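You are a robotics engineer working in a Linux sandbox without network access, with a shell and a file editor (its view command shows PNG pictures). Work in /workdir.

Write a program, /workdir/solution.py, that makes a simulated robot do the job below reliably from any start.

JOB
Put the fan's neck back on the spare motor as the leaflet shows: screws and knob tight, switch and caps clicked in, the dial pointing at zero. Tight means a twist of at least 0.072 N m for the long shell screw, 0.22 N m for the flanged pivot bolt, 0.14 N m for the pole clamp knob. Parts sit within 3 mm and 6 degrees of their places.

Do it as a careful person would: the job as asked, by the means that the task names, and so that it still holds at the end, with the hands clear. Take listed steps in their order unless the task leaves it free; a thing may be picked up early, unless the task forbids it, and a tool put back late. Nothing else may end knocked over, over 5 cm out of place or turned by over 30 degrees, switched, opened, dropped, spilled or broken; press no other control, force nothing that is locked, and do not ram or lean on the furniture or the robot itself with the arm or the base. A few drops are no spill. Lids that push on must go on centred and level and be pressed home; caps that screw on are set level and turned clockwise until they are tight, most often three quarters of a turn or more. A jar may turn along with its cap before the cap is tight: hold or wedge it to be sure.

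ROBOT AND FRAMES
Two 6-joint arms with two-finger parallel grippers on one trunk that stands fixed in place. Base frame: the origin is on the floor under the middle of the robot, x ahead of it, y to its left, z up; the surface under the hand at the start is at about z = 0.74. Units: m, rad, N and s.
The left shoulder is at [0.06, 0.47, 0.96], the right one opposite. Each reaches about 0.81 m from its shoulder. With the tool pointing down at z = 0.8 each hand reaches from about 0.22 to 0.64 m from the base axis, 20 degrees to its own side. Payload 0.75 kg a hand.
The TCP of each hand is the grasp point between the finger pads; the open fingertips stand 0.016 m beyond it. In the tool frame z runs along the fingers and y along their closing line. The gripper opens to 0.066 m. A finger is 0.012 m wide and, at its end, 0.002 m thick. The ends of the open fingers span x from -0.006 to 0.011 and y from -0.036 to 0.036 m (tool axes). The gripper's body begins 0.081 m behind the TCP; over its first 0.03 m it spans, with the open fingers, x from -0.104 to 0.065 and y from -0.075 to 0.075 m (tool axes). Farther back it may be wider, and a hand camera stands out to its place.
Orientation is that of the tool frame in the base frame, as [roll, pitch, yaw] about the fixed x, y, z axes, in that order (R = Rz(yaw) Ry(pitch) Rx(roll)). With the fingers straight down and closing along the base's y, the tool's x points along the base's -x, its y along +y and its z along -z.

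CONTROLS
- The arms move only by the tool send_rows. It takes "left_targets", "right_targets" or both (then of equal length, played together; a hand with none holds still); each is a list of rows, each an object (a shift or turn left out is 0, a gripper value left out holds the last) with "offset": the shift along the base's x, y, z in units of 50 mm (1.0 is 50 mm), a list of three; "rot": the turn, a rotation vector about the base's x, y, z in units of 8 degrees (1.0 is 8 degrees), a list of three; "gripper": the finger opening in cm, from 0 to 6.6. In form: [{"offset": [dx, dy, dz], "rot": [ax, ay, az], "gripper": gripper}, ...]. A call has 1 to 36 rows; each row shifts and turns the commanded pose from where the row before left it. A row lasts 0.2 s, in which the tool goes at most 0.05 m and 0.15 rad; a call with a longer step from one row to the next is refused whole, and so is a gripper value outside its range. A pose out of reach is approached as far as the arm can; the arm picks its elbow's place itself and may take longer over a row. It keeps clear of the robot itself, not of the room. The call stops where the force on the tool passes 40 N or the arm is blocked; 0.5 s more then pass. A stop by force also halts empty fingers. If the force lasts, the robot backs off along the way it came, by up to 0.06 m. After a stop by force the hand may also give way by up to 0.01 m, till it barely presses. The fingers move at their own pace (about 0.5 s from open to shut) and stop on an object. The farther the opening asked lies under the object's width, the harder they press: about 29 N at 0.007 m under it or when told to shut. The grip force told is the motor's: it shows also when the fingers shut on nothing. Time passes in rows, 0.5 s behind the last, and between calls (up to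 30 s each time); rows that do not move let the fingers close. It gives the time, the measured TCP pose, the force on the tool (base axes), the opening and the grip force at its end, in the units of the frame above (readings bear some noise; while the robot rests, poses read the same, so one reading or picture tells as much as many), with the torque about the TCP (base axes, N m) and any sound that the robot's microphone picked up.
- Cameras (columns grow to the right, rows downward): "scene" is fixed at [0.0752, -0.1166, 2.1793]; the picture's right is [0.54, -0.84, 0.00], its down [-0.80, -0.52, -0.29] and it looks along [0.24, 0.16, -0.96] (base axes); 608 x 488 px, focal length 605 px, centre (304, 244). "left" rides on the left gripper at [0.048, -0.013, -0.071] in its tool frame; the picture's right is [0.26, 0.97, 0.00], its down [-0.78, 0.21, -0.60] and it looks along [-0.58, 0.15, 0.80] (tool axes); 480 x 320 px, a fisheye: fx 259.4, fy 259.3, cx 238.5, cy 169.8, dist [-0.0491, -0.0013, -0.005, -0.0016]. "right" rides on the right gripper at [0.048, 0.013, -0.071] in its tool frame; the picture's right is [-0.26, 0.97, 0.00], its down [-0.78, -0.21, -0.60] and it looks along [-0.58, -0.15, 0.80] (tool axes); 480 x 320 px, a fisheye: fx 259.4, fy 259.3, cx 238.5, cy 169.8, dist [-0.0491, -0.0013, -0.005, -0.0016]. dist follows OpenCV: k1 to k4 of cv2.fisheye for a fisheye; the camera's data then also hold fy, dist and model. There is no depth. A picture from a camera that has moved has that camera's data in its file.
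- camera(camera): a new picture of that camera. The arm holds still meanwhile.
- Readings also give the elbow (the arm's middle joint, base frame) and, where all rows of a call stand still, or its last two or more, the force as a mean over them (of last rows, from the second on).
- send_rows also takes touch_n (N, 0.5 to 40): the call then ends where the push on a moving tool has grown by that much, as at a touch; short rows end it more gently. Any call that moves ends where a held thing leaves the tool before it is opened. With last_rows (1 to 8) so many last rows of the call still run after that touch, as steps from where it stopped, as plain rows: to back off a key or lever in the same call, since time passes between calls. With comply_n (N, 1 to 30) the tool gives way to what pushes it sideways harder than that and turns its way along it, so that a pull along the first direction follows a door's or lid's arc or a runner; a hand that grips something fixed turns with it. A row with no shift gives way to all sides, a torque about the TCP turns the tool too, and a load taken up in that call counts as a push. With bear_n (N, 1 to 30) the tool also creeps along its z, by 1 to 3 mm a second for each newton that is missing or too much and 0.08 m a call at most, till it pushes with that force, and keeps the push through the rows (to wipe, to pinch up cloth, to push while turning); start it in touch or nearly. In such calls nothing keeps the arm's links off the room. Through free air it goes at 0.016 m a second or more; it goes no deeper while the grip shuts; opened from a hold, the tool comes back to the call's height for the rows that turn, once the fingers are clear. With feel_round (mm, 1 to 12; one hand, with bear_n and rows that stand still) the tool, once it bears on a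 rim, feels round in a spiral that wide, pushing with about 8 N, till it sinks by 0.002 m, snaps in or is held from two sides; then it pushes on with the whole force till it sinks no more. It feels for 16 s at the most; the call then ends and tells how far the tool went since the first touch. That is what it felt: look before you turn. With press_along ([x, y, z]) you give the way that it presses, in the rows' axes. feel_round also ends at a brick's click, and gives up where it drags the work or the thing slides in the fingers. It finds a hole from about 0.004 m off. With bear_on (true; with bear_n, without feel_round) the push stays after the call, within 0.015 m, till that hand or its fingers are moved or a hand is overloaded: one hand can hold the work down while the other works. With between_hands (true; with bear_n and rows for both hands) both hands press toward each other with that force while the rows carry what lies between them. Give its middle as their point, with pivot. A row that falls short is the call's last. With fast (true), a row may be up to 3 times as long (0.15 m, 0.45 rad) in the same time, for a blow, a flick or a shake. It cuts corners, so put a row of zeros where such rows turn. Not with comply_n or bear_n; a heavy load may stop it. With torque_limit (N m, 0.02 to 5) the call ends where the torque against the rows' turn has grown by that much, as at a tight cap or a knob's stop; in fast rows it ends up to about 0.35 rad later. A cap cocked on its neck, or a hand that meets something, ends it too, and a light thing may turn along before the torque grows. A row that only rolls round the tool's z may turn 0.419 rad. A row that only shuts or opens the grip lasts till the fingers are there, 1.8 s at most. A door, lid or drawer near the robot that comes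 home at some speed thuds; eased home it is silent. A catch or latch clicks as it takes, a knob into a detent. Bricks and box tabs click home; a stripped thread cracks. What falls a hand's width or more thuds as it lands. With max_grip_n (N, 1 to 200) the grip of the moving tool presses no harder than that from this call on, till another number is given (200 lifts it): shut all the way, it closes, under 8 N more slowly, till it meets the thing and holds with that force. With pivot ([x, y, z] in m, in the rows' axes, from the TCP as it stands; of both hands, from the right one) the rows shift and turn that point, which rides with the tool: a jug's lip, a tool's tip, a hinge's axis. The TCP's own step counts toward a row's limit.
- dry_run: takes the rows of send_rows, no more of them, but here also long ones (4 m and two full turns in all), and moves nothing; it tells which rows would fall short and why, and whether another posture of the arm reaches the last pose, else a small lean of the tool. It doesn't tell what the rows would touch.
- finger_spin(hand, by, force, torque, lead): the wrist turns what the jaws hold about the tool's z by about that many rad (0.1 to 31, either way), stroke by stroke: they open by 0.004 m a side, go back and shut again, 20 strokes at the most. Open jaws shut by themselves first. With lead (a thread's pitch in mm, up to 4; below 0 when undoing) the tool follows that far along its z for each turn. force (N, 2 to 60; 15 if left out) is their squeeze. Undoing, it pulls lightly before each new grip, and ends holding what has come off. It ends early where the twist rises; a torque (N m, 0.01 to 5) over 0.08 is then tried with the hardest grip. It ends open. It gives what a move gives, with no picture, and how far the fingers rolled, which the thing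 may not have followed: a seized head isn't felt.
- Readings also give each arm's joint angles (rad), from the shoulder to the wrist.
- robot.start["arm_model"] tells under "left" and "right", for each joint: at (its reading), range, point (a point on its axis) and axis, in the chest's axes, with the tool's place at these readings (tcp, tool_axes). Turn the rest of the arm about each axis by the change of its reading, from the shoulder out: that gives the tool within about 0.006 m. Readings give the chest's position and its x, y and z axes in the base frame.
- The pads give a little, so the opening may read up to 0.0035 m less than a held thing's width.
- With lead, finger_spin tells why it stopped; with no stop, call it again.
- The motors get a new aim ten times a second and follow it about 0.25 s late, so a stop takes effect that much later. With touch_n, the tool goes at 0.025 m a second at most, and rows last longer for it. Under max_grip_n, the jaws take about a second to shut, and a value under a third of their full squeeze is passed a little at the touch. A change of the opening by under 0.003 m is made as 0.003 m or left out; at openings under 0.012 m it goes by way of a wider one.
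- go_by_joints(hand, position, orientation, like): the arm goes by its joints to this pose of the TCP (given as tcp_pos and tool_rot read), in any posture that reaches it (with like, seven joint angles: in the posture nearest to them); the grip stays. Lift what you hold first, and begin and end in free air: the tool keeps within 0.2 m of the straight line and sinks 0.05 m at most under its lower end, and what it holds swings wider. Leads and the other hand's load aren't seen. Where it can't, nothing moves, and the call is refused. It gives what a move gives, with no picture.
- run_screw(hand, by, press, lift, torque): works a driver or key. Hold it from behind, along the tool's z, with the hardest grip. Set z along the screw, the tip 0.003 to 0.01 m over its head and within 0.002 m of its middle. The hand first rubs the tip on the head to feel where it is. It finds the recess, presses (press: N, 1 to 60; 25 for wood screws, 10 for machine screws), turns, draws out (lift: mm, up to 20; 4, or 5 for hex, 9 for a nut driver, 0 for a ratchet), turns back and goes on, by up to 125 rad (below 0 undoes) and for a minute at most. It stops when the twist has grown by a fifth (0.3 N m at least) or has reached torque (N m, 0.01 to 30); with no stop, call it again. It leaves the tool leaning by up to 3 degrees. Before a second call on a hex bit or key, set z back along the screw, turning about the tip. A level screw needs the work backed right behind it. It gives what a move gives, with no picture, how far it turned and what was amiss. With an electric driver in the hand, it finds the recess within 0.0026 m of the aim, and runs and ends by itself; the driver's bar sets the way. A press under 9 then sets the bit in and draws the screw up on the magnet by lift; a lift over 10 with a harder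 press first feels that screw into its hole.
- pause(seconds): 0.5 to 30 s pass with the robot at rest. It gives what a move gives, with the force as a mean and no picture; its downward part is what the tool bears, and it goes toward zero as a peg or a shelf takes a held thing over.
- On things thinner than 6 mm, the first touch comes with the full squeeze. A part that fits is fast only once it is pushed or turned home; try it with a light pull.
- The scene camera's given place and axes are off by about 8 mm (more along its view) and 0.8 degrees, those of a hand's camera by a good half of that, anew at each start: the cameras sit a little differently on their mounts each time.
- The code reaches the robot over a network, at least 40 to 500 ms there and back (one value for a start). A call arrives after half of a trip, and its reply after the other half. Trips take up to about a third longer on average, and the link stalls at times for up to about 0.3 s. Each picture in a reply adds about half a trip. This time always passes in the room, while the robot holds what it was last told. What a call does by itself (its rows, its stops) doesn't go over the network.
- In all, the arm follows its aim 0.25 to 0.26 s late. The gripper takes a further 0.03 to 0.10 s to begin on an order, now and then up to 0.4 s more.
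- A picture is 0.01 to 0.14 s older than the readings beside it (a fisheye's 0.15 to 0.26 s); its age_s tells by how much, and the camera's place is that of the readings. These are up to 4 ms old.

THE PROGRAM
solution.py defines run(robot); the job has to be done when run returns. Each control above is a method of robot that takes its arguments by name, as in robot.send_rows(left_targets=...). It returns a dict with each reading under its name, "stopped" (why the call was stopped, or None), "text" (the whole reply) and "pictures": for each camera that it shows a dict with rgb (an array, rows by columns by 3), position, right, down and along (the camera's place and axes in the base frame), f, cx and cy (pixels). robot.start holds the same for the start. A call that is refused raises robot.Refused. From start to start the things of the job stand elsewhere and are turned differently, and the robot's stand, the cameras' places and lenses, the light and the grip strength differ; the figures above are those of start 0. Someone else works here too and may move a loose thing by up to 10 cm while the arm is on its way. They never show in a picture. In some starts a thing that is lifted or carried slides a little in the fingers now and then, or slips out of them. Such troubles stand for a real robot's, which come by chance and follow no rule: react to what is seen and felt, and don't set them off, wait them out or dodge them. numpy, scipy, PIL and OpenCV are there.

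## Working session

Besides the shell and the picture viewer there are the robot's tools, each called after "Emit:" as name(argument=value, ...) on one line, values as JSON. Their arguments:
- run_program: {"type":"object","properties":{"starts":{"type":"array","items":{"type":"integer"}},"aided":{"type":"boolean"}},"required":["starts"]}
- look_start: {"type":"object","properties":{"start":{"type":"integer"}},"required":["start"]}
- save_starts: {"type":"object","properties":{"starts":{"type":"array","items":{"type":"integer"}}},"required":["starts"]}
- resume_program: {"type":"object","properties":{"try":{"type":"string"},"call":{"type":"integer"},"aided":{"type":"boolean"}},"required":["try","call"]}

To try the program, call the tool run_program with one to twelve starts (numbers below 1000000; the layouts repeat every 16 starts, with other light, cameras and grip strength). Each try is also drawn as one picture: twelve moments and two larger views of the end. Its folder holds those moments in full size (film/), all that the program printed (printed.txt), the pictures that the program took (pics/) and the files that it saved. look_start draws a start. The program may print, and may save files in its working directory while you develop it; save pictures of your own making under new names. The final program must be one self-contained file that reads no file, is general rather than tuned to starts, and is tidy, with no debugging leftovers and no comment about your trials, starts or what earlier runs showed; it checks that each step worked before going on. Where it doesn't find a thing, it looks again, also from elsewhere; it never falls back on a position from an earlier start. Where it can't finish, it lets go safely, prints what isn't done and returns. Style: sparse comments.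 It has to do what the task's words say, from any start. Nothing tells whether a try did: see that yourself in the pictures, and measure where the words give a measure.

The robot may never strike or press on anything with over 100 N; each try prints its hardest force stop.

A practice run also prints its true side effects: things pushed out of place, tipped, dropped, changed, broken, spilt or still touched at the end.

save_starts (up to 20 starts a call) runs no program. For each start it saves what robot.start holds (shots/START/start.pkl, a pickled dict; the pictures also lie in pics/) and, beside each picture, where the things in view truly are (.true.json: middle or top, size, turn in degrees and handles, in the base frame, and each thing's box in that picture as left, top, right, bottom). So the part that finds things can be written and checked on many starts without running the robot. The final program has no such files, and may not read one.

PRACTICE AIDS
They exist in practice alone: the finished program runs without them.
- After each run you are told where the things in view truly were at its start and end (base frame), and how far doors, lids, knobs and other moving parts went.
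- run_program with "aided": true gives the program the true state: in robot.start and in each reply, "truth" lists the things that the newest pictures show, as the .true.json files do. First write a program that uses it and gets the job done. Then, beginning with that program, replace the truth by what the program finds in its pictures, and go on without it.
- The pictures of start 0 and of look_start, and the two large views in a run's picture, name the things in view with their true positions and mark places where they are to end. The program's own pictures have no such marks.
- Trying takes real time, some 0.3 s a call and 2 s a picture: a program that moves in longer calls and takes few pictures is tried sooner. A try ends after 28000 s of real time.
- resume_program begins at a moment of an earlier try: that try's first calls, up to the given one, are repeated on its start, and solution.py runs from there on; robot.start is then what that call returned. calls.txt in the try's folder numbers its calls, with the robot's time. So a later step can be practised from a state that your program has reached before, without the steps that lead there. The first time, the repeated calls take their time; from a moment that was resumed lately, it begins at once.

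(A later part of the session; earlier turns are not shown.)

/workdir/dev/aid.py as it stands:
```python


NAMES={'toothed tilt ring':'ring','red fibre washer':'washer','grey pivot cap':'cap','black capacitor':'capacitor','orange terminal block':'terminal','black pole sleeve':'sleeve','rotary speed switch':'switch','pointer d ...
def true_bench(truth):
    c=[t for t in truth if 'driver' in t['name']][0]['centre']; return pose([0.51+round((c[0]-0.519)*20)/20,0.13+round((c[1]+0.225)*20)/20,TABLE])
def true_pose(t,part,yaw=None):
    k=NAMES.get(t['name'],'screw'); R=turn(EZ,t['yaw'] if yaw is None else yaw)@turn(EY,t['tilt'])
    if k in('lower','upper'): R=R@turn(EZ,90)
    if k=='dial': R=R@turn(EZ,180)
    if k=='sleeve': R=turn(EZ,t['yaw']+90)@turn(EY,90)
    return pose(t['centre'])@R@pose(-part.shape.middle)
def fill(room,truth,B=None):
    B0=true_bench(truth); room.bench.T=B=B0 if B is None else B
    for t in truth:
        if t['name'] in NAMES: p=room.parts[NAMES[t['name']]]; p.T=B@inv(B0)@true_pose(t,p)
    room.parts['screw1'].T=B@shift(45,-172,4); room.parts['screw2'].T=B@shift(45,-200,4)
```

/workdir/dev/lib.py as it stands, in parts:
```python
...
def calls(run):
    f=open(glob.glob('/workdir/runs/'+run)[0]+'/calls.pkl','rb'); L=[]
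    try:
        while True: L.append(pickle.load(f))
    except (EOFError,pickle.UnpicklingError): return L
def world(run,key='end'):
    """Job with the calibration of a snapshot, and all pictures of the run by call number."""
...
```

```bash
cd /workdir; cat dev/m_job.py dev/hooks.py dev/mk.py dev/lg.py dev/s9.py dev/ed.py dev/ov.py
```

```text
def main(job):
    if not CFG.get('state'):
        job.survey()
        for k,p in job.parts.items(): say('seen',k,p.sure,'MISSING' if p.T is None else off_truth(p,p.T))
    if CFG.get('first'): exec(CFG['first'],globals(),dict(job=job))
    for key in CFG.get('steps',list(SEATS)):
        snapshot(key)
        try:
            if key in CFG.get('exp',()):
                if not job.parts[key].fitted: job.persist(key,job.advance)
                snapshot('turn_'+key); globals()['exp_'+key](job)
            else: job.fit_part(key)
        except Exception as e:
            say('FAILED',key,e if isinstance(e,Trouble) else traceback.format_exc()); print('FAILED',key,str(e)[:80])
            try: job.withdraw(job.busy)
            except Exception as e: say('no withdraw',e)
            if key in('lower','upper'): break
        if SPY.truth: say('RESULT',key,off_truth(job.parts[key],job.seat_of(key)))
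def exp_bolt(job):
    part=job.parts['bolt']; S=job.seat_of('bolt'); arm,T=job.stance(apply(S,EZ*25.3*MM))
    job.go(arm,lifted(T,.03),WIDEST); job.look(arm); part.T=S
    job.come_down(arm,lifted(T,.008),.004,TIP,.016,.0007); arm.dip(lifted(T,-.003),TIP); note('stroke',arm,part,T); note('shot',arm,part)
    z0=true_of(part)[0]['centre'][2]; h0=arm.height(T,TIP)
    for i in range(16):
        gap=h0+true_of(part)[0]['centre'][2]-z0
        job.wind_back(arm,lifted(T,gap+.0013),-2.7,.017,.0006); note('stroke',arm,part,T)
        free=job.wind(arm,5.4,torque_limit=0.08); note('stroke',arm,part,T)
        if not free: break
    for i in range(CFG.get('n',6)):
        head=i<1
        job.wind_back(arm,lifted(T,gap+.0013 if head else gap+.0005),CFG.get('roll',0)-.4,.017 if head else .0255,.0006)
        if not head:
            arm.settle(pose(apply(T,TIP)-apply(arm.tool,TIP))@arm.tool,TIP); arm.dip(lifted(T,-.005),TIP); note('stroke',arm,part,T); arm.nudge(np.zeros(6),relax=True)
        arm.grip(0); note('stroke',arm,part,T); say('grip',SPY.last[arm.side+'_finger_force']); note('shot',arm,part); tw=[]; yw=[]; w=[]
        for j in range(12):
            arm.play([arm.aim+np.eye(6)[5]*a for a in (0.03,0.06)]); tw.append(arm.torque[2]*100); yw.append(true_of(part)[0]['yaw']); w.append(arm.width*1e3)
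        note('stroke',arm,part,T); say('  twist',*map(round,tw),'yaw',*map(round,yw),'w',round(min(w)),round(max(w)))
    job.withdraw(arm); job.look(arm); note('shot',arm,part)


import pickle,time,os,traceback,re
np.set_printoptions(linewidth=220,suppress=True,precision=1)
cv2.setNumThreads(1)
class Spy:
    def __init__(s,r,n=0): s.r=r; s.start=r.start; s.Refused=r.Refused; s.n=n; s.last=r.start; s.truth=r.start.get('truth'); s.f=open('calls.pkl','wb'); pickle.dump((n,'start',{},r.start),s.f)
    def merge(s,new):
        if new: s.truth=[t for t in s.truth or [] if t['name'] not in [u['name'] for u in new]]+list(new)
    def __getattr__(s,name):
        if name.startswith('__'): raise AttributeError(name)
        def call(**k):
            r=getattr(s.r,name)(**k); s.n+=1; s.merge(r.get('truth'))
            pickle.dump((s.n,name,k,{a:b for a,b in r.items() if a!='truth' or name=='camera'}),s.f)
            if 'clock' in r:
                s.last=r; t=[l for l in r['text'].split('\n') if l and not re.match(r'(head pan|left_|right_|chest|clock|truth|stops so|left joints allow|right joints allow)',l)]
                if t: say('TEXT',*t)
            return r
        return call
LOGF=None; SPY=None; JOB=None; T0=time.time()
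def fmt(v): return ','.join('%.1f'%x for x in np.ravel(v))
def say(*w):
    print(SPY.n,'%.0fs'%SPY.last['clock'],*[fmt(x) if isinstance(x,np.ndarray) else '%.2f'%x if isinstance(x,float) else x for x in w],file=LOGF,flush=True)
def crop(p,part,T,name,others=()):
    X=apply(inv(p.T)@T,part.shape.middle[None]); k=min(6,150/(max(part.shape.radius*1.1,0.03)/norm(X)*260)); c=p.project(X)[0]
    M=np.array([[-k,0,150+k*c[0]],[0,-k,150+k*c[1]]]); im=cv2.warpAffine(p.rgb[:,:,::-1].copy(),M,(300,300),flags=cv2.INTER_CUBIC); E=p.visible(part.shape,T,list(others),3)
    for q in (p.trace(E,T)[0]@M[:,:2].T+M[:,2] if len(E) else ()): cv2.circle(im,tuple(np.round(q*8).astype(int)),5,(255,255,0),-1,cv2.LINE_AA,3)
    cv2.putText(im,'%d %s'%(SPY.n,name),(3,14),0,0.5,(0,255,0),1); cv2.imwrite('ov/%04d_%s.jpg'%(SPY.n,name.replace(' ','_')),im)
def true_of(part):
    if not SPY.truth: return None
    key=[k for k,p in JOB.parts.items() if p is part][0]; c=[t for t in SPY.truth if NAMES.get(t['name'],'screw' if 'shell screw' in t['name'] else '')==key.rstrip('12')]
    return c
def off_truth(part,T):
    c=true_of(part)
    if not c: return ''
    m=apply(true_bench(SPY.truth)@inv(JOB.bench.T)@T,part.shape.middle); t=min(c,key=lambda t:norm(m-t['centre']))
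    return 'est-true %s tilt %.0f/%s yaw %.0f/%s'%(fmt((m-t['centre'])*1000),angle(T[:3,2],EZ),t['tilt'],heading(T[:3,0]),t['yaw'])
def note(what,*a):
    if what in('refine','grasp'):
        part,pics,fit=a[:3]; T=a[3] if len(a)>3 else part.T; m=part.shape.middle
        say(what,part.name,'n',fit.count,'score',fit.score,'moved',(apply(fit.T,m)-apply(T,m))*1000,rotvec(fit.T[:3,:3]@T[:3,:3].T)/DEG,off_truth(part,fit.T),*a[4:])
        crop(pics[-1],part,fit.T,what+' '+part.name,JOB.things(part))
    elif what in('settled','gripped','sink','press','inserted'):
        arm,T,pt=a; d=apply(arm.tool,pt)-apply(T,pt); j=arm.jacobian(arm.q,pt)[:3,1]
        if what=='settled': d[:2]-=j[:2]/j[2]*d[2]
        if what in('sink','press'): return print('   %s %s Fz%.0f;'%(what[0],fmt(d*1000) if what=='sink' else '%.1f'%((arm.tool[2,3]-TABLE)*1000),arm.force[2]),end='',file=LOGF)
        say(what,d*1000,'rot',rotvec(arm.tool[:3,:3]@T[:3,:3].T)/DEG,'F',arm.force,'w %.1f z %.1f'%(arm.width*1000,(arm.tool[2,3]-TABLE)*1000))
    elif what=='shot': crop(a[0].picture(),a[1],a[1].T,'shot '+a[1].name,JOB.things(a[1]))
    elif what in('found','fingers','screw'): pass
    elif what=='route':
        part,take,stops=a; say(what,part.name,float(take.cost),*([take.arm.side,'via' if stops else 'direct','tilt %.0f slope %.0f w %.0f open %.0f'%(angle(take.tool[:3,2],-EZ),take.tool[2,1]/DEG,part.widths[take.grip]*1e3,take.opening*1e3)] if take.arm else []))
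    elif what=='snapshot': snapshot(a[0])
    elif what=='stroke':
        arm,part,T=a[:3]; c=true_of(part); t=min(c,key=lambda t:norm(part.T[:3,3]-t['centre'])) if c else {}
        say(what,'q5 %.2f w %.1f Fz %.0f'%(arm.q[5],arm.width*1000,arm.force[2]),(apply(arm.tool,TIP)-apply(T,TIP))*1000,t.get('centre'),t.get('yaw'),*[' '.join('%d'%round(x) for x in v) for v in a[3:]])
    elif what=='picture':
        arm=a[0]
        if CFG.get('extra') and arm.held is not None:
            p=arm.picture(); crop(p,arm.held,arm.tool@arm.grasp,'at '+arm.held.name,JOB.things()); say('held',off_truth(arm.held,arm.tool@arm.grasp))
    else: say(what,*a)
ARMKEYS=('errors','doubt','sightings','aim','way','lag','grasp')
def snapshot(key):
    J=JOB; pickle.dump(dict(n=SPY.n,start=SPY.start,truth=SPY.truth,bench=J.bench.T,leaflet=J.leaflet.T,busy=J.arms.index(J.busy or J.arms[0]),parts={k:(p.T,p.sure,p.fitted) for k,p in J.parts.items()},arms=[{k:getattr(a,k) for k in ARMKEYS} for a in J.arms],held=[[k for k,p in J.parts.items() if p is a.held] for a in J.arms]),open('state_%s.pkl'%key,'wb'))
    say('STEP',key,'real %.0f cpu %.0f'%(time.time()-T0,time.process_time()))
def begin(robot):
    global LOGF,SPY,JOB
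    CFG.update(CFG.get('by',{}).get(int(os.getcwd().split('start')[-1].split('_')[0]),{}))
    os.makedirs('ov',exist_ok=True); LOGF=open('log.txt','w'); SPY=Spy(robot)
    if CFG.get('state'):
        S=pickle.load(open('/workdir/runs/%s/state_%s.pkl'%CFG['state'],'rb')); SPY.start=S['start']; SPY.n=S['n']; SPY.truth=S.get('truth'); SPY.merge(robot.start.get('truth'))
    JOB=Job(SPY)
    if CFG.get('state'):
        JOB.bench.T=S['bench']
        JOB.leaflet.T,JOB.leaflet.sure,JOB.busy=S['leaflet'],True,JOB.arms[S['busy']]
        for k,v in S['parts'].items(): JOB.parts[k].T,JOB.parts[k].sure,JOB.parts[k].fitted=v
        for a,d in zip(JOB.arms,S['arms']): a.__dict__.update(d); a.read(robot.start)
        for a,h in zip(JOB.arms,S['held']): a.held=JOB.parts[h[0]] if h else None
    return JOB
def run(robot):
    job=begin(robot)
    try: main(job)
    except Exception: say(traceback.format_exc()); print(traceback.format_exc()[-200:])
    snapshot('end'); SPY.f.close()
# mk.py main.py "dict(...)"  -> development build ; mk.py final -> plain build
import sys,glob,re
src=re.sub(r'~(?=-?\d)','',''.join(open(f).read() for f in sorted(glob.glob('/workdir/src/[a-y]_*.py'))))
R=lambda f:open('/workdir/dev/'+f).read()
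open('/workdir/solution.py','w').write("import os\nos.environ['OPENBLAS_NUM_THREADS']='1'\n"+src+R('aid.py')+R('hooks.py')+'CFG=%s\n'%sys.argv[2]+R(sys.argv[1]))
# lg.py run from to [exclude-regex]
import sys,re,glob
t=open(glob.glob('/workdir/runs/'+sys.argv[1])[0]+'/log.txt').read(); t=re.sub(r'\d+ \d+s TEXT head pan, tilt: \[[^\]]*\]\n','',t); t=re.sub(r'head pan, tilt: \[[^\]]*\]','',t)
def num(a,end):
    if a.isdigit(): return int(a)
    m=re.search(r'(\d+) \d+s STEP '+a,t); return int(m.group(1)) if m else 99999
a,b=num(sys.argv[2],0),num(sys.argv[3],1); n=0; out=[]
for l in t.split('\n'):
    m=re.search(r'(\d+) \d+s ',l); n=int(m.group(1)) if m else n
    if a<=n<=b and not(len(sys.argv)>4 and re.search(sys.argv[4],l)):
        s=re.findall(r'   [sp] [^;]*;',l); l=re.sub(r'   [sp] [^;]*;','',l); l=re.sub(r' \d+s ',' ',l,count=1)
        out.append((('[%d]'%len(s)+''.join(x[2:] for x in s[-3:])+' ') if s and 'inserted' in l else '')+l[:170])
print('\n'.join(out[:70]))
# s9.py run a b : per call tip position rel. bench, joints, force
from lib import *
job,P=world(sys.argv[1]); a,b=map(int,sys.argv[2:4]); q0=None
for n,name,k,r in calls(sys.argv[1]):
    if a<=n<=b and 'clock' in r:
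        arm=job.arms['right_targets' in k or k.get('hand')=='right']; arm.read(r); q0=arm.q if q0 is None else q0
        print(n,name[:2],'%.0f'%r['clock'],(apply(inv(job.bench.T)@arm.tool,TIP)*1e3).round(1),((arm.q-q0)*1e3).round().astype(int),'F',arm.force.round().astype(int),'Tz %.2f w %.1f'%(arm.torque[2],arm.width*1e3),r['stopped'] or '')
import re
def sub(f,a,b,cnt=1):
    f='/workdir/'+(f if '/' in f else __import__('glob').glob('/workdir/src/'+f+'_*')[0][9:]); s=open(f).read(); assert a in s,('missing',a[:60]); open(f,'w').write(s.replace(a,b) if cnt==0 else s.replace(a,b,cnt))
def put(f,name,text):
    """Replaces the def/class of that name (at the indentation of text)."""
    f='/workdir/'+(f if '/' in f else __import__('glob').glob('/workdir/src/'+f+'_*')[0][9:]); s=open(f).read()
    m=re.search(r'^( *)(def|class) %s\b.*\n(?:(?:\1 .*)?\n)*'%name,s,re.M); assert m,name
    old=m.group(0); tail=old[len(old.rstrip('\n')):]
    open(f,'w').write(s[:m.start()]+(text.strip('\n')+tail if text.strip() else '')+s[m.end():])
# ov.py run [from to] [filter]
import sys,glob,cv2
from tl import *
d=glob.glob('/workdir/runs/'+sys.argv[1]+('' if 'start' in sys.argv[1] else '*'))[0]; a,b=map(int,sys.argv[2:4]) if len(sys.argv)>3 else (0,99999)
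import re
F=[f for f in sorted(glob.glob(d+'/ov/*.jpg')) if a<=int(f.split('/')[-1][:4])<=b and (len(sys.argv)<5 or re.search(sys.argv[4],f))][:25]
show(grid([cv2.imread(f) for f in F],min(5,len(F))))
```

```bash
cd /workdir; cat src/h_search.py
```

```text
# ---------------------------------------------------------------- looking for things

HIGH_VIEWS = ((0.33, 0.20, -10, 15), (0.42, 0.36, -80, 10), (0.50, 0.22, -150, 25), (0.33, 0.06, 40, 10))


def pointing(T, pictures):
    """The dial's pose, turned so that its x axis lies along the white stripe."""
    turns = spun(2, np.arange(0, 360, 3) * DEG)
    spokes = (T @ turns @ np.array([[r * MM, 0, 23 * MM, 1] for r in (6, 8, 10, 12, 14)]).T).transpose(0, 2, 1)[..., :3]
    brightness = np.zeros(len(turns))
    for picture in pictures:
        uv = picture.project(apply(inv(picture.T), spokes)).astype("f4")
        blue = cv2.remap(picture.rgb, uv, None, cv2.INTER_LINEAR)[..., 2].astype(float)
        brightness += np.median(blue - np.maximum(np.roll(blue, 7, 0), np.roll(blue, -7, 0)), 1)
    return T @ turns[brightness.argmax()]


def template(shape, rest):
    """Points in a resting shape, and points of free air beside it; thin limbs get more than their share."""
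    step = np.clip(shape.radius / 20, 1.2 * MM, 2.5 * MM)
    corners = apply(rest, list(itertools.product(*zip(shape.low, shape.high))))
    plan = lattice(corners.min(0) - 9 * MM, corners.max(0) + 9 * MM, step) * [1, 1, 0]
    points = plan[:, :, None] + np.arange(step / 2, corners[:, 2].max(), step)[:, None] * EZ
    solid = shape.distance(apply(inv(rest), points)) < 0
    aside = ndimage.distance_transform_edt(~solid.any(2))[..., None] * step
    beside = (aside > 3.5 * MM) & (ndimage.distance_transform_edt(~solid) * step < 7.5 * MM)
    bulk = ndimage.gaussian_filter(solid * 1.0, 4 * MM / step)
    order = np.random.default_rng(0).exponential(size=solid.shape) * np.where(solid, bulk, 1)
    return [points[where][order[where].argsort()[:int(4000 * shape.radius)]] for where in (solid, beside)]


@functools.cache
def templates(part):
    rests = [pose(apply(rest, part.shape.middle) * [-1, -1, 0]) @ rest for rest in part.rests]
    return [(rest, template(part.shape, rest)) for rest in rests]


class Volume:
    """Voxels over the table, with the share to which pictures show something there, its redness and its brightness."""

    STEP, LEVELS = 2.5 * MM, 30

    def __init__(self, ground, pictures, wood, things):
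        self.ground, self.views = ground, []
        for picture in pictures:
            depth = picture.depth_map(wood, things)
            _, bare, far = picture.pixels(ground[::4, ::4].reshape(-1, 3), depth)
            if len(far) > 30:
                self.views.append((picture, depth, picture.tints(bare)))
        rough = self.sample(ground[::2, ::2, None] + np.array([3, 10, 20])[:, None] * MM * EZ)[..., 0].max(-1)
        rough = cv2.resize(rough, None, fx=2, fy=2)[:ground.shape[0], :ground.shape[1]]
        near = ndimage.distance_transform_edt(rough < 0.2) * self.STEP + (ground[..., 2] > TABLE + 47 * MM)
        self.places = np.c_[np.argwhere(near < 10 * MM), ((ground[near < 10 * MM, 2] - TABLE) / self.STEP).round().astype(int)]
        feet = ground[near < 16 * MM] * [1, 1, 0] + TABLE * EZ
        self.voxels = np.zeros((*ground.shape[:2], self.LEVELS, 3), "f4")
        self.voxels[near < 16 * MM] = self.sample(feet[:, None] + (np.arange(self.LEVELS)[:, None] + 0.5) * self.STEP * EZ, 0.4)

    def sample(self, points, unseen=0.0):
        flat = points.reshape(-1, 3)
        sums, weights = np.zeros((len(flat), 3), "f4"), np.full(len(flat), 0.03, "f4")
        sums[:, 0] = weights * (1 - unseen) ** 2
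        for picture, depth, tints in self.views:
            ids, pixels, far = picture.pixels(flat, depth)
            values, weight = tints[pixels], np.minimum(0.22 / far, 1) ** 3
            values[:, 0] = (1 - values[:, 0]) ** 2
            sums[ids] += values * weight[:, None]
            weights[ids] += weight
        sums /= weights[:, None]
        sums[:, 0] = 1 - np.sqrt(sums[:, 0])
        return sums.reshape(points.shape)

    def merits(self, part, points):
        """For each place, how well a template laid there agrees with what shows."""
        strides = np.array([self.voxels.shape[1] * self.LEVELS, self.LEVELS, 1])
        voxels, places = self.voxels.reshape(-1, 3), (self.places @ strides)[:, None]
        inner, outer = (np.floor(p / self.STEP + [0.5, 0.5, 0]).astype(int) @ strides for p in points)
        first = voxels.take(places + inner[:16], 0, mode="clip").mean(1)
        merits = 1 / (1 + (((first[:, 1:] - part.colour) / [0.3, 1.5]) ** 2).sum(1) ** 2)
        likely = merits * first[:, 0] > 0.15
        inside, outside = (voxels.take(3 * (places[likely] + offsets), mode="clip").mean(1) for offsets in (inner, outer))
        merits[likely] *= inside - outside
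        return merits * likely

    def guesses(self, part, count):
        """The likeliest poses of a part in each way that it can rest, each with its template."""
        for rest, points in templates(part) if len(self.places) else ():
            fold = part.fold if abs(rest[2, 2]) > 0.99 else 1
            yaws = np.arange(0, 360 / fold, 15 if part.shape.radius < 0.05 else 6)
            merits = np.array([self.merits(part, [apply(turn(EZ, yaw), p) for p in points]) for yaw in yaws])
            least = max(0.1, 0.35 * merits.max())
            for _ in range(count):
                i, j = np.unravel_index(merits.argmax(), merits.shape)
                near = np.linalg.norm(self.places[:, :2] - self.places[j, :2], axis=1) * self.STEP < max(part.shape.radius, 22 * MM)
                for opposite in range(1 + (fold == 1)):
                    if opposite:
                        i, j = np.unravel_index((merits * near * (np.abs(wrap(yaws - yaws[i])) > 70)[:, None]).argmax(), merits.shape)
                    if merits[i, j] > least:
                        yield pose(self.ground[tuple(self.places[j, :2])]) @ turn(EZ, yaws[i]) @ rest, [apply(inv(rest), p) for p in points]
                merits[:, near] = 0

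    def showing(self, point, count=4):
        """The pictures that show a point from nearest."""
        found = [p for p, depth, _ in self.views if len(p.pixels(point[None], depth)[0])]
        return sorted(found, key=lambda p: norm(p.T[:3, 3] - point))[:count]


class Search(Hands):
    def register(self, arm, pictures):
        """Finds the cradle in an arm's first pictures and calibrates the arm on it; tells whether they agree."""
        if self.bench.T is None:
            guesses = [pose(p) for p in lattice((0.43, -0.02), (0.56, 0.41), 0.06).reshape(-1, 3)]
        else:
            guesses = [self.bench.T @ shift(x, y) for x, y in ((0, 0), (30, 0), (-30, 0), (0, 30), (0, -30))]
        for yaw in (0, -12, 12, -24, 24):
            fits = [(arm.compare(p, self.bench.shape, T @ turn(EZ, yaw), [], **WIDE_SEARCH), p) for p in pictures for T in guesses]
            fit, best = max(fits, key=lambda found: (found[0].score - 0.2) * found[0].count ** 0.5)
            note("register", fit.score, fit.count, np.array(sorted([f.score * 100 for f, _ in fits if f.count > 100])[::-1]))
            if fit.score > 0.3 and fit.count > 150:
                break
        else:
            return False
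        first = self.bench.T is None
        if first:
            self.bench.T = pose([*fit.T[:2, 3], TABLE]) @ turn(EZ, heading(fit.T[:3, 0]))
        agreed = arm.learn(best, self.bench.T, fit) + sum(self.sight_bench(p) for p in pictures if p is not best)
        for _ in range(3 * first):
            self.bench.T = arm.recentre() @ self.bench.T
        return agreed >= 3

    def volume(self, pictures, low, high):
        return Volume(self.floor(lattice(low, high, Volume.STEP)), pictures, (self.wood, self.bench.T), self.things())

    def find_leaflet(self, pictures):
        """Slides the leaflet's foot about till it covers no wood and has wood before and beside it."""
        rough, self.leaflet.T = self.leaflet.T, None
        low = rough[:2, 3] - (0.2, 0.32)
        volume = self.volume(pictures, low, low + (0.36, 0.5))
        covered = volume.sample(volume.ground, 0.5)[..., 0]
        guesses = np.array([rough @ shift(x, y) @ turn(EZ, a) for x in range(-10, 150, 6) for y in range(-50, 70, 10) for a in range(-16, 17, 2)])
        merits = 0
        for sign, x, y in ((1, -90, -202), (-1, -103, -218)):
            points = np.vstack([line((x, y, 0), (x, 100, 0), 8), line((x, y, 0), (0, y, 0), 8)])[:, :3]
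            cells = ((guesses[:, :2, :3] @ points.T + guesses[:, :2, 3:] - low[:, None]) / Volume.STEP).transpose(1, 0, 2)
            merits = merits + sign * ndimage.map_coordinates(covered, cells, order=0, cval=0.5).mean(1)
        note("leaflet", merits.max())
        self.leaflet.T, self.leaflet.sure = guesses[merits.argmax()] if merits.max() > 0.3 else rough, True

    def identify(self, parts, volume):
        """Gives each of the parts the pose that the pictures bear out best, if any."""
        found = []
        for part in parts:
            guesses = list(volume.guesses(part, 3 + 12 // len(parts) if part.shape.radius < 0.05 else 3))
            if part is self.parts["knob"]:
                guesses += [(self.bench.T @ KNOB_HOLE @ turn(EZ, a), template(part.shape, np.eye(4))) for a in (0, 22)]
            for T, (inner, outer) in guesses:
                views = volume.showing(apply(T, part.shape.middle) + 8 * MM * EZ)
                if part is self.parts["dial"]:
                    T = pointing(T, views)
                fit = Fit(part.shape, T, part.doubt(T, (2.5, 2.5, 0.7), (0.7, 0.7, 10)), views, self.things(), (2, 1))
                if fit.count > 90 and fit.score > 0.17:
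                    filled = volume.sample(apply(fit.T, np.vstack([inner, outer])), 0.4)[:, 0]
                    merit = filled[:len(inner)].mean() - filled[len(inner):].mean()
                    found.append(((fit.score - 0.12) * fit.count ** 0.3 + 2 * merit, part, fit, views))
        note("found", found)
        for worth, part, fit, views in sorted(found, key=lambda f: -f[0]):
            if part.T is None and worth > 1.25 and not self.clashes(part, fit.T):
                leaning = Fit(part.shape, fit.T, part.doubt(fit.T, (1.5, 1.5, 2.5), (12, 12, 5)), views, self.things(), (2, 1, 1))
                part.T, part.sure = leaning.T if leaning.score > 1.2 * fit.score else fit.T, worth > 2.1

    def locate(self, pictures, low, high):
        """Looks in a patch of the table for all parts that have no pose: the big ones first, the faint steel ones last."""
        for wanted in ((WHITE,), (BLACK, GREY, RED, BROWN, ORANGE), (STEEL,)):
            parts, before = [], None
            while parts != before:
                before, parts = parts, [p for p in self.parts.values() if p.T is None and p.colour in wanted]
                if parts and parts != before:
                    self.identify(parts, self.volume(pictures, low, high))

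    def find_screws(self, pictures):
        for key, hole in SCREW_HOLES.items():
            part, T = self.parts[key], self.bench.T @ hole
            if part.T is None:
                nearest = sorted(pictures, key=lambda p: norm(p.T[:3, 3] - T[:3, 3]))[:8]
                fit = Fit(part.shape, T, part.doubt(T, 0.7, 0.5), nearest, self.things())
                note("screw", fit.score, fit.count)
                if fit.score > 0.18 and fit.count > 30:
                    part.T, part.sure = T, True

    def clashes(self, part, T):
        """Whether a part at that pose would share its place with another."""
        def covers(a, A, b, B):
            gap = apply(inv(A) @ B, b.middle) - a.middle
            return norm(gap) < 12 * MM or (np.abs(gap) < 0.4 * (a.high - a.low)).all()

        others = [(p.shape, p.T) for p in self.parts.values() if p.T is not None and p.shape.radius < 0.05]
        return any(covers(part.shape, T, *other) or covers(*other, part.shape, T) for other in others)

    def floor(self, points):
        """The points, moved up or down onto the table or the fixture that stands there."""
        local = apply(inv(self.bench.T), points.reshape(-1, 3)) * [1, 1, 0]
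        origin = local.mean(0) + 8 * EZ
        rays = unit(local - origin)
        depth = np.minimum(self.bench.shape.hit(origin, rays), -8 / rays[:, 2])
        return apply(self.bench.T, origin + rays * depth[:, None]).reshape(points.shape)

    def viewpoints(self, low, high, count=220):
        """Pairs of an arm and joint values from which its camera can safely look down on a patch."""
        found = []
        for arm in self.arms:
            draws = self.random.uniform([*low - 0.06, TABLE + 0.08, -np.pi, -0.5, -0.45], [*high + 0.03, TABLE + 0.25, np.pi, 0.8, 0.45], (3000, 6))
            tools = spun(2, draws[:, 3]) @ spun(1, draws[:, 4]) @ spun(0, draws[:, 5]) @ DOWN
            tools[:, :3, 3] = draws[:, :3]
            q = arm.joints(tools)
            q = q[arm.allows(q) & (arm.stretch(q) < REACH - 15 * MM) & (np.abs(q[:, 5]) < 2.6) & (np.abs(q[:, 3]) < 1)][:2 * count]
            if len(q):
                found += [(arm, v) for v in q[self.clearance(arm, q, WIDEST, self.things(), enough=30 * MM) > 29 * MM][:count]]
        return found

    def coverage(self, arm, q, cells, sharp):
        """How well a picture from there would show each of the cells: fully from the distance `sharp` or nearer."""
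        picture = copy.copy(arm.lens)
        picture.q, picture.width, picture.blockers = q, WIDEST, []
        arm.place(picture)
        X, rays = apply(inv(picture.T), cells), cells - picture.T[:3, 3]
        distance = np.linalg.norm(X, axis=1)
        worth = np.minimum((sharp / distance) ** 2, 1) * -rays[:, 2] / distance * picture.inside(picture.project(X), 20) * (distance < 0.42)
        ids = np.flatnonzero(worth)
        for aside in (-6 * MM, 6 * MM):
            worth[ids] *= ~picture.hidden(X[ids] + aside * EX, self.things(self.leaflet))
        return worth

    def tour(self, cells, need, count, sharp):
        """Takes pictures that between them show the cells in need, and lessens the need by what they show."""
        pool = self.viewpoints(cells[need > 0, :2].min(0), cells[need > 0, :2].max(0))
        worths = np.array([self.coverage(arm, q, cells, sharp) for arm, q in pool])
        eyes = np.array([arm.eye(q)[:3, 3] for arm, q in pool])
        chosen, fresh, pictures = [], np.ones(len(pool)), []
        for _ in range(min(count, len(pool))):
            best = int(((worths @ need + 1e-6) * fresh).argmax())
            chosen.append(pool[best])
            need *= 1 - 0.7 * worths[best]
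            fresh = np.minimum(fresh, np.linalg.norm(eyes - eyes[best], axis=1) / 0.1)
        while chosen:
            chosen.sort(key=lambda view: (view[0] is not self.busy, np.abs(view[1] - view[0].q) @ [3, 3, 3, 1, 1, 1]))
            arm, q = chosen.pop(0)
            try:
                self.go(arm, arm.true(q), WIDEST)
            except Trouble as trouble:
                note("TROUBLE", trouble)
            pictures.append(self.look(arm))
        for picture in pictures:
            picture.arm.place(picture)
        return pictures

    def patch(self, middle, size):
        """The corners of a square about a point, cut to the part of the table where things can lie, and cells on it."""
        corners = apply(self.bench.T, np.array([[TOP[0][0], -620, 0], [230, 540, 0]]) * MM)[:, :2]
        middle = np.clip(middle[:2], *corners)
        low, high = np.clip([middle - size, middle + size], *corners)
        cells = self.floor(lattice(low, high, 0.01 + 0.01 * min(size, 0.6))).reshape(-1, 3)
        return low, high, cells[cells[:, 2] < TABLE + 47 * MM] + 8 * MM * EZ

    def seek(self, wanted, middle, size, count, pictures=()):
        """Looks over a patch till the wanted parts are found, then more closely at whatever else shows there."""
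        low, high, cells = self.patch(middle, size)
        need = np.exp(-(np.linalg.norm(cells - middle, axis=1) / size) ** 2)
        pictures = [*pictures, *self.tour(cells, need, count, 0.25)]
        if not self.leaflet.sure:
            self.find_leaflet(pictures)
        for again in (True, True, False):
            for picture in pictures:
                picture.arm.place(picture)
            self.find_screws(pictures)
            self.locate(pictures, low, high)
            doubtful = [part for part in wanted if part.T is None or not part.sure]
            if not again or not doubtful:
                break
            if all(part.T is not None for part in doubtful):
                spots = np.array([apply(part.T, part.shape.middle) + 5 * MM * EZ for part in doubtful])
                pictures += self.tour(spots, np.ones(len(spots)), 1 + len(spots), 0.14)
                for part in doubtful:
                    part.T = None
                self.locate(pictures, low, high)
                if all(part.T is not None for part in doubtful):
                    break
            unexplained = self.volume(pictures, low, high).voxels[..., 0].max(2)
            index = ((cells[:, :2] - low) / Volume.STEP).T
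            need += ndimage.map_coordinates(ndimage.maximum_filter(unexplained, 5), index, order=0) > 0.45
            pictures += self.tour(cells, need, 2 + count // 3, 0.18)
        return all(part.T is not None for part in wanted)

    def regain(self, part):
        """Finds a part that has been moved or dropped, and checks on its loose neighbours."""
        middle = apply(part.T, part.shape.middle)
        for size, count in ((0.14, 3), (0.3, 6), (1.2, 14)):
            low, high, _ = self.patch(middle, size)
            before = {p: p.T for p in self.parts.values()
                      if p.T is not None and not p.fitted and np.all((p.T[:2, 3] > low + 0.03) & (p.T[:2, 3] < high - 0.03))}
            for p in (part, *before):
                p.T = None
            found = self.seek([part], middle, size, count)
            for p, T in before.items():
                if p.T is None and p is not part:
                    p.T = T
            if found:
                return
        raise Trouble(f"the {part.name} can't be found")

    def survey(self):
        """Calibrates both arms on the cradle and finds all parts."""
        for arm in self.arms:
            arm.jump(self.parked(arm))
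        pictures = self.calibrate(self.arms[0], 1) + self.calibrate(self.arms[1], -1)
        self.leaflet.T = self.bench.T @ shift(140, 340)
        self.seek(list(self.parts.values()), apply(self.bench.T, [-0.08, -0.15, 0]), 0.75, 14, pictures)

    def calibrate(self, arm, side):
        known = self.bench.T
        for aside in (0, -0.05, 0.05):
            pictures = []
            for x, y, yaw, lean in HIGH_VIEWS:
                self.go(arm, pose([x, side * (y + aside), TABLE + 0.28]) @ turn(EZ, side * yaw + 400 * aside) @ turn(EY, lean) @ DOWN, WIDEST)
                pictures.append(arm.picture())
                note("fingers", arm.sight_fingers(pictures[-1]).score)
            for picture in pictures:
                arm.place(picture)
            if self.register(arm, pictures):
                return pictures
            arm.forget()
            self.bench.T = known
        raise Trouble("the cradle with the motor can't be found")
```

```bash
cd /workdir; grep -A14 "FAILED washer" runs/023_start49/log.txt | cut -c1-200; tail -25 runs/023_start51/log.txt | cut -c1-250; cat dev/lib.py
```

```text
374 754s FAILED washer Traceback (most recent call last):
  File "solution.py", line 2131, in main
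    else: job.fit_part(key)
          ~~~~~~~~~~~~^^^^^
  File "solution.py", line 2017, in fit_part
    self.persist(key, self.advance)
    ~~~~~~~~~~~~^^^^^^^^^^^^^^^^^^^
  File "solution.py", line 2002, in persist
    self.recover(key)
    ~~~~~~~~~~~~^^^^^
  File "solution.py", line 1994, in recover
    self.regain(part)
    ~~~~~~~~~~~^^^^^^
  File "solution.py", line 1751, in regain
    middle = apply(part.T, part.shape.middle)
  File "solution.py", line 1704, in tour
    self.go(arm, arm.true(q), WIDEST)
    ~~~~~~~^^^^^^^^^^^^^^^^^^^^^^^^^^
  File "solution.py", line 1310, in go
    self.travel(arm, q, opening)
    ~~~~~~~~~~~^^^^^^^^^^^^^^^^^
  File "solution.py", line 1288, in travel
    arm.follow(self.way(arm, goal, max(arm.width, opening or 0)), opening, free=False)
    ~~~~~~~~~~^^^^^^^^^^^^^^^^^^^^^^^^^^^^^^^^^^^^^^^^^^^^^^^^^^^^^^^^^^^^^^^^^^^^^^^^
  File "solution.py", line 897, in follow
    self.play(aims + aims[-1:] * rest, opening)
    ~~~~~~~~~^^^^^^^^^^^^^^^^^^^^^^^^^^^^^^^^^^
  File "solution.py", line 889, in play
    self.moved(part[-1], self.robot.send_rows(**{self.side + "_targets": rows}, **limits))
                         ~~~~~~~~~~~~~~~~~~~~^^^^^^^^^^^^^^^^^^^^^^^^^^^^^^^^^^^^^^^^^^^^
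  File "solution.py", line 2048, in call
    r=getattr(s.r,name)(**k); s.n+=1; s.merge(r.get('truth'))
           ~~~~~~~~~~~~^^
Refused: row 1 steps farther than a row can; nothing moved

73 163s STEP end real 136 cpu 29
import glob,re,sys,time,pickle,json,os
sys.path.insert(0,'/workdir/dev')
def source(): return re.sub(r'~(?=-?\d)','',''.join(open(f).read() for f in sorted(glob.glob('/workdir/src/[a-y]_*.py'))))
open('/tmp/built.py','w').write(source()); exec(compile(source(),'/tmp/built.py','exec'))
def note(*a): pass
from tl import ld,tagged,grid,lab,show
np.set_printoptions(linewidth=220,suppress=True,precision=2)
class Stub:
    class Refused(Exception): pass
    def __init__(s,start): s.start=start; s.next=None
    def camera(s,camera): return {'pictures':{camera:s.next}}
def replay(arm,d):
    arm.robot.next=d; arm.width=d['read'][arm.side+'_width']; return arm.picture()
def overlay(p,items,k=2,crop=None,size=None,others=()):
    uv=[p.trace(p.visible(sh,T,[it for j,it in enumerate(items) if j!=i]+list(others),1.5 if k>4 else 3),T)[0] for i,(sh,T) in enumerate(items)]
    uv=np.vstack(uv) if uv else np.zeros((0,2))
    H,W=p.rgb.shape[:2]; c=np.array([(W-1)/2,(H-1)/2]) if crop is None else np.array(crop); size=size or (int(W*k),int(H*k))
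    M=np.array([[-k,0,size[0]/2+k*c[0]],[0,-k,size[1]/2+k*c[1]]],float)
    im=cv2.warpAffine(p.rgb[:,:,::-1].copy(),M,size,flags=cv2.INTER_CUBIC)
    for q in uv@M[:,:2].T+M[:,2]: cv2.circle(im,tuple(np.round(q*8).astype(int)),6,(255,255,0),-1,cv2.LINE_AA,3)
    return im
exec(open('/workdir/dev/aid.py').read())
def shot(s):
    d=pickle.load(open(f'/workdir/shots/{s}/start.pkl','rb')); T={}
    for k in ('scene','left','right'):
        for t in json.load(open(f'/workdir/shots/{s}/pics/000_{k}.true.json'))['things']: T[t['name']]=t
    return d,list(T.values())
def calls(run):
    f=open(glob.glob('/workdir/runs/'+run)[0]+'/calls.pkl','rb'); L=[]
    try:
        while True: L.append(pickle.load(f))
    except (EOFError,pickle.UnpicklingError): return L
def world(run,key='end'):
    """Job with the calibration of a snapshot, and all pictures of the run by call number."""
    d=glob.glob('/workdir/runs/'+run)[0]; S=pickle.load(open(f'{d}/state_{key}.pkl','rb')); job=Job(Stub(S['start'])); job.bench.T=S['bench']
    for k,v in S['parts'].items(): job.parts[k].T,job.parts[k].sure,job.parts[k].fitted=(*v,False)[:3]
    job.leaflet.T=S.get('leaflet'); job.truth=S.get('truth')
    for a,x in zip(job.arms,S['arms']): a.__dict__.update(x)
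    P={}
    for n,name,k,r in calls(run):
        if name=='camera' and k['camera']!='scene':
            a=job.arms[k['camera']=='right']; a.read(last); a.robot.next=r['pictures'][a.side]; P[n]=a.picture(); P[n].truth=r.get('truth')
        elif 'clock' in r: last=r
    return job,P
def zoom(p,X,k,size=(700,700),items=(),others=()): return overlay(p,list(items),k,p.project(apply(inv(p.T),np.array(X))),size,others)
def rec(s):
    job,P=world(f'02[12]_start{s}'); job.truth=pickle.load(open(glob.glob(f'/workdir/runs/02[12]_start{s}')[0]+'/state_end.pkl','rb'))['truth']; return job,list(P.values())
```

```bash
cd /workdir; grep -B30 "FAILED washer" runs/023_start49/log.txt | cut -c1-170; grep -v "^  " runs/023_start51/log.txt | tail -8 | cut -c1-250; cd dev; python - <<'E'
from lib import *
L=calls('023_start51')
for n,name,k,r in L[-5:]:
    print(n,name,str(k)[:200], r.get('stopped'), r.get('left_joint angles'), r.get('right_joint angles'))
job,P=world('023_start51')
for a in job.arms: print(a.aim,a.q,a.way,a.lag)
E
```

```text
133 248s RESULT ring est-true 0.0,0.0,-0.3 tilt 0/0 yaw 0/-89.0
133 248s STEP lower real 194 cpu 29
133 248s route lower shell 0.05 left direct tilt 0 slope -0 w 39 open 46
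136 258s refine lower shell n 1964 score 0.57 moved 0.6,-0.3,0.3 0.1,-0.2,-0.2 est-true 0.1,0.4,0.0 tilt 0/0 yaw 6/-85.0
139 262s settled -0.7,0.2,5.9 rot -0.3,-0.3,0.1 F -4.2,2.5,-2.9 w 54.7 z 47.0
   s 2.7,-1.9,4.9 Fz4;   s 1.0,-0.9,2.5 Fz3;   s 0.9,-0.8,1.8 Fz5;   s 1.2,-0.9,0.7 Fz6;   s -0.8,0.2,-0.6 Fz2;145 268s gripped -0.8,0.2,-0.6 rot 0.3,0.6,0.1 F -6.0,4.1,3
147 269s grasp lower shell n 1601 score 0.51 moved 0.3,-0.1,0.1 0.1,-0.6,-0.5 est-true -0.2,0.2,0.0 tilt 1/1 yaw 5/-85.0 0.51 0.51
150 274s grasp lower shell n 1638 score 0.51 moved 0.0,0.1,-0.1 0.1,0.1,0.0 est-true 0.3,-0.0,0.3 tilt 0/1 yaw 0/-90.0 0.51 0.50
153 278s settled 0.3,0.2,3.1 rot -0.2,-0.2,0.0 F 4.2,-3.3,-1.8 w 38.1 z 102.5
   s 0.7,-0.0,5.2 Fz3;   s -0.4,-0.1,2.0 Fz2;   s -0.3,-0.3,1.0 Fz4;   s 0.0,1.4,-0.3 Fz1;   s -0.4,-0.1,7.5 Fz4;   s -0.4,-0.0,2.8 Fz4;   s -0.0,-0.5,1.3 Fz4;   s -0.1,-
165 292s refine lower shell n 1885 score 0.54 moved -0.1,0.9,0.1 0.1,-0.3,-0.1 est-true 0.4,-0.1,-0.2 tilt 0/0 yaw 0/-90.0
165 292s refine lower shell n 1885 score 0.54 moved -0.1,0.9,0.1 0.1,-0.3,-0.1 est-true 0.4,-0.1,-0.2 tilt 0/0 yaw 0/-90.0
165 292s RESULT lower est-true 0.5,-1.0,-0.3 tilt 0/0 yaw 0/-90.0
165 292s STEP washer real 231 cpu 35
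165 292s route washer 1.65 left direct tilt 8 slope 0 w 27 open 34
168 298s refine washer n 214 score 0.54 moved 0.0,-0.6,-0.3 0.2,0.1,0.0 est-true 0.5,-0.9,-0.4 tilt 0/0 yaw 0/-89.0
170 301s settled -0.4,0.0,5.1 rot -0.5,-0.0,0.0 F -6.9,14.9,4.0 w 42.8 z 22.9
   s 0.5,-2.3,3.6 Fz4;   s 0.8,-3.0,2.3 Fz2;   s 0.4,-2.0,-0.4 Fz2;174 305s gripped 0.4,-2.0,0.0 rot -0.5,0.0,0.3 F -3.4,5.5,3.1 w 26.2 z 17.9
176 307s grasp washer n 187 score 0.51 moved 0.4,-0.1,0.6 0.4,0.0,0.0 est-true 0.7,-0.4,0.1 tilt 1/1 yaw -0/-90.0 0.51 0.53
179 312s grasp washer n 185 score 0.58 moved -0.1,0.1,0.3 0.1,0.7,0.0 est-true 0.1,-0.3,0.1 tilt 1/0 yaw 30/-59.0 0.58 0.55
182 316s settled 0.4,0.1,3.7 rot -0.4,-0.3,0.1 F 1.8,-1.0,-3.2 w 26.2 z 100.3
   s 0.5,0.0,3.3 Fz2;   s -0.1,0.5,-0.1 Fz2;   s 0.0,0.0,2.9 Fz5;   s 0.4,-0.3,2.5 Fz8;   s 0.4,-0.3,2.5 Fz7;   s 0.3,-0.2,2.7 Fz10;188 322s inserted 0.1,0.3,1.2 rot -0.2
192 328s refine washer n 144 score 0.34 moved -0.8,-0.6,0.4 -0.2,-1.2,0.0 est-true -0.8,0.4,-0.3 tilt 1/0 yaw 30/-59.0
192 328s refine washer n 144 score 0.63 moved -1.8,-0.1,2.6 -0.6,-4.6,0.0 est-true -1.8,0.9,1.9 tilt 5/0 yaw 30/-59.0
192 328s route washer 0.97 left direct tilt 5 slope 1 w 27 open 34
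195 332s refine washer n 207 score 0.57 moved 0.4,-0.5,0.1 0.1,-0.2,0.0 est-true -1.4,0.3,2.0 tilt 5/0 yaw 30/-59.0
197 335s settled 0.2,-0.5,3.9 rot -0.1,-0.3,0.1 F 2.8,-1.7,5.4 w 42.8 z 100.0
   s 0.7,-0.9,1.3 Fz6;   s -0.2,-1.2,-1.0 Fz3;200 338s gripped -1.9,-4.7,0.7 rot -0.5,-0.2,-0.5 F 5.3,-3.5,5.9 w 0.0 z 96.9
200 338s TROUBLE the washer isn't in the fingers
371 748s TROUBLE the washer can't be found
374 754s FAILED washer Traceback (most recent call last):
14 27s register 0.53 1394 52.7,52.6,52.5,52.5,52.5,52.4,52.3,52.1,52.1,52.0,51.9,51.8,51.8,51.7,51.3,51.1,51.1,50.7,50.5,50.1,49.7,49.6,49.5,48.9,48.9,48.6,48.4,48.1,48.0,47.9,46.7,45.0,43.6,42.1,38.6,35.5,33.8,33.1,30.4,28.5,25.8,22.9,22.8,21.5,20.2
28 60s register 0.53 442 52.8,52.7,51.8,51.8,51.6,51.3,50.7,50.5,49.9,49.5,49.4,49.1,47.3,46.8,46.1,43.4,43.1,43.0,42.2,28.6
73 163s leaflet 0.44958445
73 163s Traceback (most recent call last):
Refused: row 1 steps farther than a row can; nothing moved

73 163s STEP end real 136 cpu 29
69 camera {'camera': 'left'} None None None
70 send_rows {'left_targets': [{'offset': [-0.099221975, -0.126326441, 0.540575104], 'rot': [0.056922531, -0.156641475, -0.094466306], 'gripper': 6.6}, {'offset': [-0.124920036, -0.17426055, 0.402032979], 'rot': [ None [0.387, 0.382, 0.0, 1.4, -0.005, 1.23, -0.517] [0.0, -0.386, 0.0, 2.122, 0.002, 1.405, -0.499]
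71 send_rows {'left_targets': [{'offset': [-0.046171881, -0.302666075, 0.00753281], 'rot': [0.12521197, -0.062093506, -0.701899951], 'gripper': 6.6}, {'offset': [-0.056991746, -0.303609933, 0.00732896], 'rot': [0. None [1.435, 0.852, 0.0, 0.817, -0.321, 1.274, -2.452] [0.0, -0.386, 0.0, 2.122, 0.002, 1.405, -0.499]
72 go_by_joints {'hand': 'left', 'position': [0.2023386852950001, -0.12341329243146093, 0.9040879571007652], 'orientation': [-3.0139104863519517, -0.3636856671980537, -0.8298203654038101], 'like': [1.4354501368800854 None [1.435, 0.853, 0.0, 0.817, -0.321, 1.274, -2.452] [-0.002, -0.386, 0.0, 2.122, 0.002, 1.405, -0.499]
73 camera {'camera': 'left'} None None None
[-1.44 -0.52  0.6   0.33  1.28  2.45] [-1.44 -0.52  0.62  0.32  1.27  2.45] [ 1.  1.  1. -1. -1. -1.] [-0.   -0.02 -0.01 -0.   -0.   -0.  ]
[-0.   -1.77  1.92  0.    1.4  -0.5 ] [ 1.2  -1.    1.56 -0.82  0.63 -1.96] [-1. -1.  1.  1.  1.  1.] [-0.   -0.02 -0.01 -0.   -0.   -0.  ]
```

```bash
cd /workdir/dev; python lg.py 023_start63 190 240 | cut -c1-200; python s9.py 023_start63 197 202; python s9.py 023_start63 229 233; grep -n -A12 "def bolt_shape\|def washer_shape\|def knob_shape" ../src/b_shapes.py | grep -v "^[0-9]*-$" | cut -c1-220 | head -40
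```

```text
[7] s 0.1,0.6,2.3 Fz8; s 0.6,0.2,3.1 Fz7; s 0.4,0.4,2.1 Fz9; 192 inserted -0.0,-0.2,0.6 rot 0.3,0.1,0.2 F -9.0,7.4,8.6 w 26.0 z 93.1
196 refine washer n 151 score 0.52 moved 0.3,-1.0,0.3 0.5,-0.2,0.0 est-true 0.3,0.0,-0.5 tilt 1/0 yaw 30/-30.0
196 refine washer n 151 score 0.57 moved -1.4,-0.0,3.0 -2.0,-4.4,0.0 est-true -1.4,0.9,2.3 tilt 5/0 yaw 30/-30.0
196 RESULT washer est-true 0.0,1.0,-0.7 tilt 0/0 yaw -0/-30.0
196 STEP bolt real 252 cpu 42
196 route pivot bolt 1.38 right via tilt 26 slope 1 w 21 open 28
201 TEXT stopped (right hand): the force on the tool passed its limit at 40 N (the readings are from after the stop); the commanded pose is now the measured one
201 TROUBLE the right arm was stopped
216 route pivot bolt 1.36 right via tilt 26 slope -1 w 21 open 28
222 refine pivot bolt n 162 score 0.44 moved -0.0,0.9,0.2 -0.4,0.2,0.9 est-true 1.0,0.8,-0.2 tilt 71/72 yaw -75/16.0
224 settled 0.3,-0.2,3.0 rot -0.2,-0.5,-0.2 F -6.6,-5.1,5.0 w 27.4 z 26.2
229 gripped 1.3,0.8,-0.1 rot 0.0,-0.7,-0.1 F -1.7,-0.5,4.6 w 19.3 z 23.1
231 grasp pivot bolt n 122 score 0.42 moved 0.2,0.3,0.5 0.7,0.7,1.6 est-true 1.3,0.4,0.6 tilt 71/71 yaw -75/18.0 0.42 0.42
232 TEXT stopped in row 3 (right hand): the force on the tool passed its limit at 41 N (the readings are from after the stop); the commanded pose is now the measured one
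232 TROUBLE the right arm was stopped
235 grasp pivot bolt n 124 score 0.45 moved -0.3,-0.1,0.3 0.6,-0.4,-1.4 est-true 1.1,0.3,0.2 tilt 72/71 yaw -71/18.0 0.45 0.49
239 settled -0.8,-0.7,4.8 rot 0.4,0.0,-0.1 F -3.6,-8.5,5.1 w 19.3 z 27.3
197 se 323 [-155.   285.9  255.3] [0 0 0 0 0 0] F [9 0 0] Tz 0.00 w 66.1 
198 go 324 [-158.3  287.1  255.7] [  5 -10   7   0   5   5] F [10  0  1] Tz 0.01 w 66.1 
199 se 325 [-159.2 -646.8  252.6] [  5  -3  11   4   4 267] F [1 0 1] Tz -0.01 w 27.4 
200 se 330 [ 102.  -294.7  116.8] [  476  1287 -1295   448  -140  1955] F [-20 -18  29] Tz 0.58 w 27.4 
201 go 331 [  99.5 -294.1  103.4] [  480  1309 -1296   444  -143  1953] F [10  5 -5] Tz -0.08 w 27.4 stopped (right hand): the force on the tool passed its limit at 40 N (the readings are from after the stop); the commanded pose is now the measured one
202 se 333 [ 101.1 -296.7  103.2] [  476  1309 -1296   441  -143  1953] F [2 1 0] Tz 0.01 w 41.4 
229 se 398 [  85.6 -277.2    8.9] [0 0 0 0 0 0] F [-2  0  5] Tz 0.11 w 19.3 
230 se 401 [  85.1 -281.3   54.4] [ -2 -75 -14 -35  94  44] F [ 14  12 -30] Tz 0.17 w 19.3 
232 se 403 [  87.2 -281.9   54.8] [ -4 -77 -11 -35  85  51] F [-4 -1 -2] Tz 0.15 w 19.3 stopped in row 3 (right hand): the force on the tool passed its limit at 41 N (the readings are from after the stop); the commanded pose is now the measured one
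233 se 404 [  87.2 -281.9   54.8] [ -4 -77 -11 -35  85  49] F [-4 -1 -1] Tz 0.00 w 19.3 
130:def bolt_shape():
131-    return Shape([tube(2.3, 0, 23.8), tube(10.4, 23.8, 25.3), tube(4.7, 25.3, 29.3)])
134:def knob_shape():
135-    neck, under, top = 11.0, 16.2, 26.2
136-    marks = [outline([turn(EZ, 22.5 * i)[:3, 0] * (13.8, 15.9)[i % 2] + z * EZ for i in range(16)]) for z in (under, top)]
137-    return Shape([tube(2.4, 0, neck), tube(5.4, neck, under), tube(13.4, under, top, drawn=False)], marks)
140-def screw_shape():
141-    neck, head = 40.0, 4.4
142-    return Shape([tube(2.4, 0, neck), Lathe([(0, neck), (head, neck), (head, 42.9), (3.5, 43.9), (0, 43.9)])])
145-def ring_shape():
146-    return Shape([tube(18.8, 0, 8.1, 8.9)])
--
149:def washer_shape():
150-    return Shape([tube(13.8, 0, 4.1, 8.5)])
153-def cap_shape():
154-    r = 17.3
155-    return Shape([Lathe([(0, 0), (r, 0), (r, 11.8), (15.5, 14.0), (0, 14.0)])])
158-def capacitor_shape():
159-    return Shape([box(31.7, 13.6, (0, 29.7))])
```

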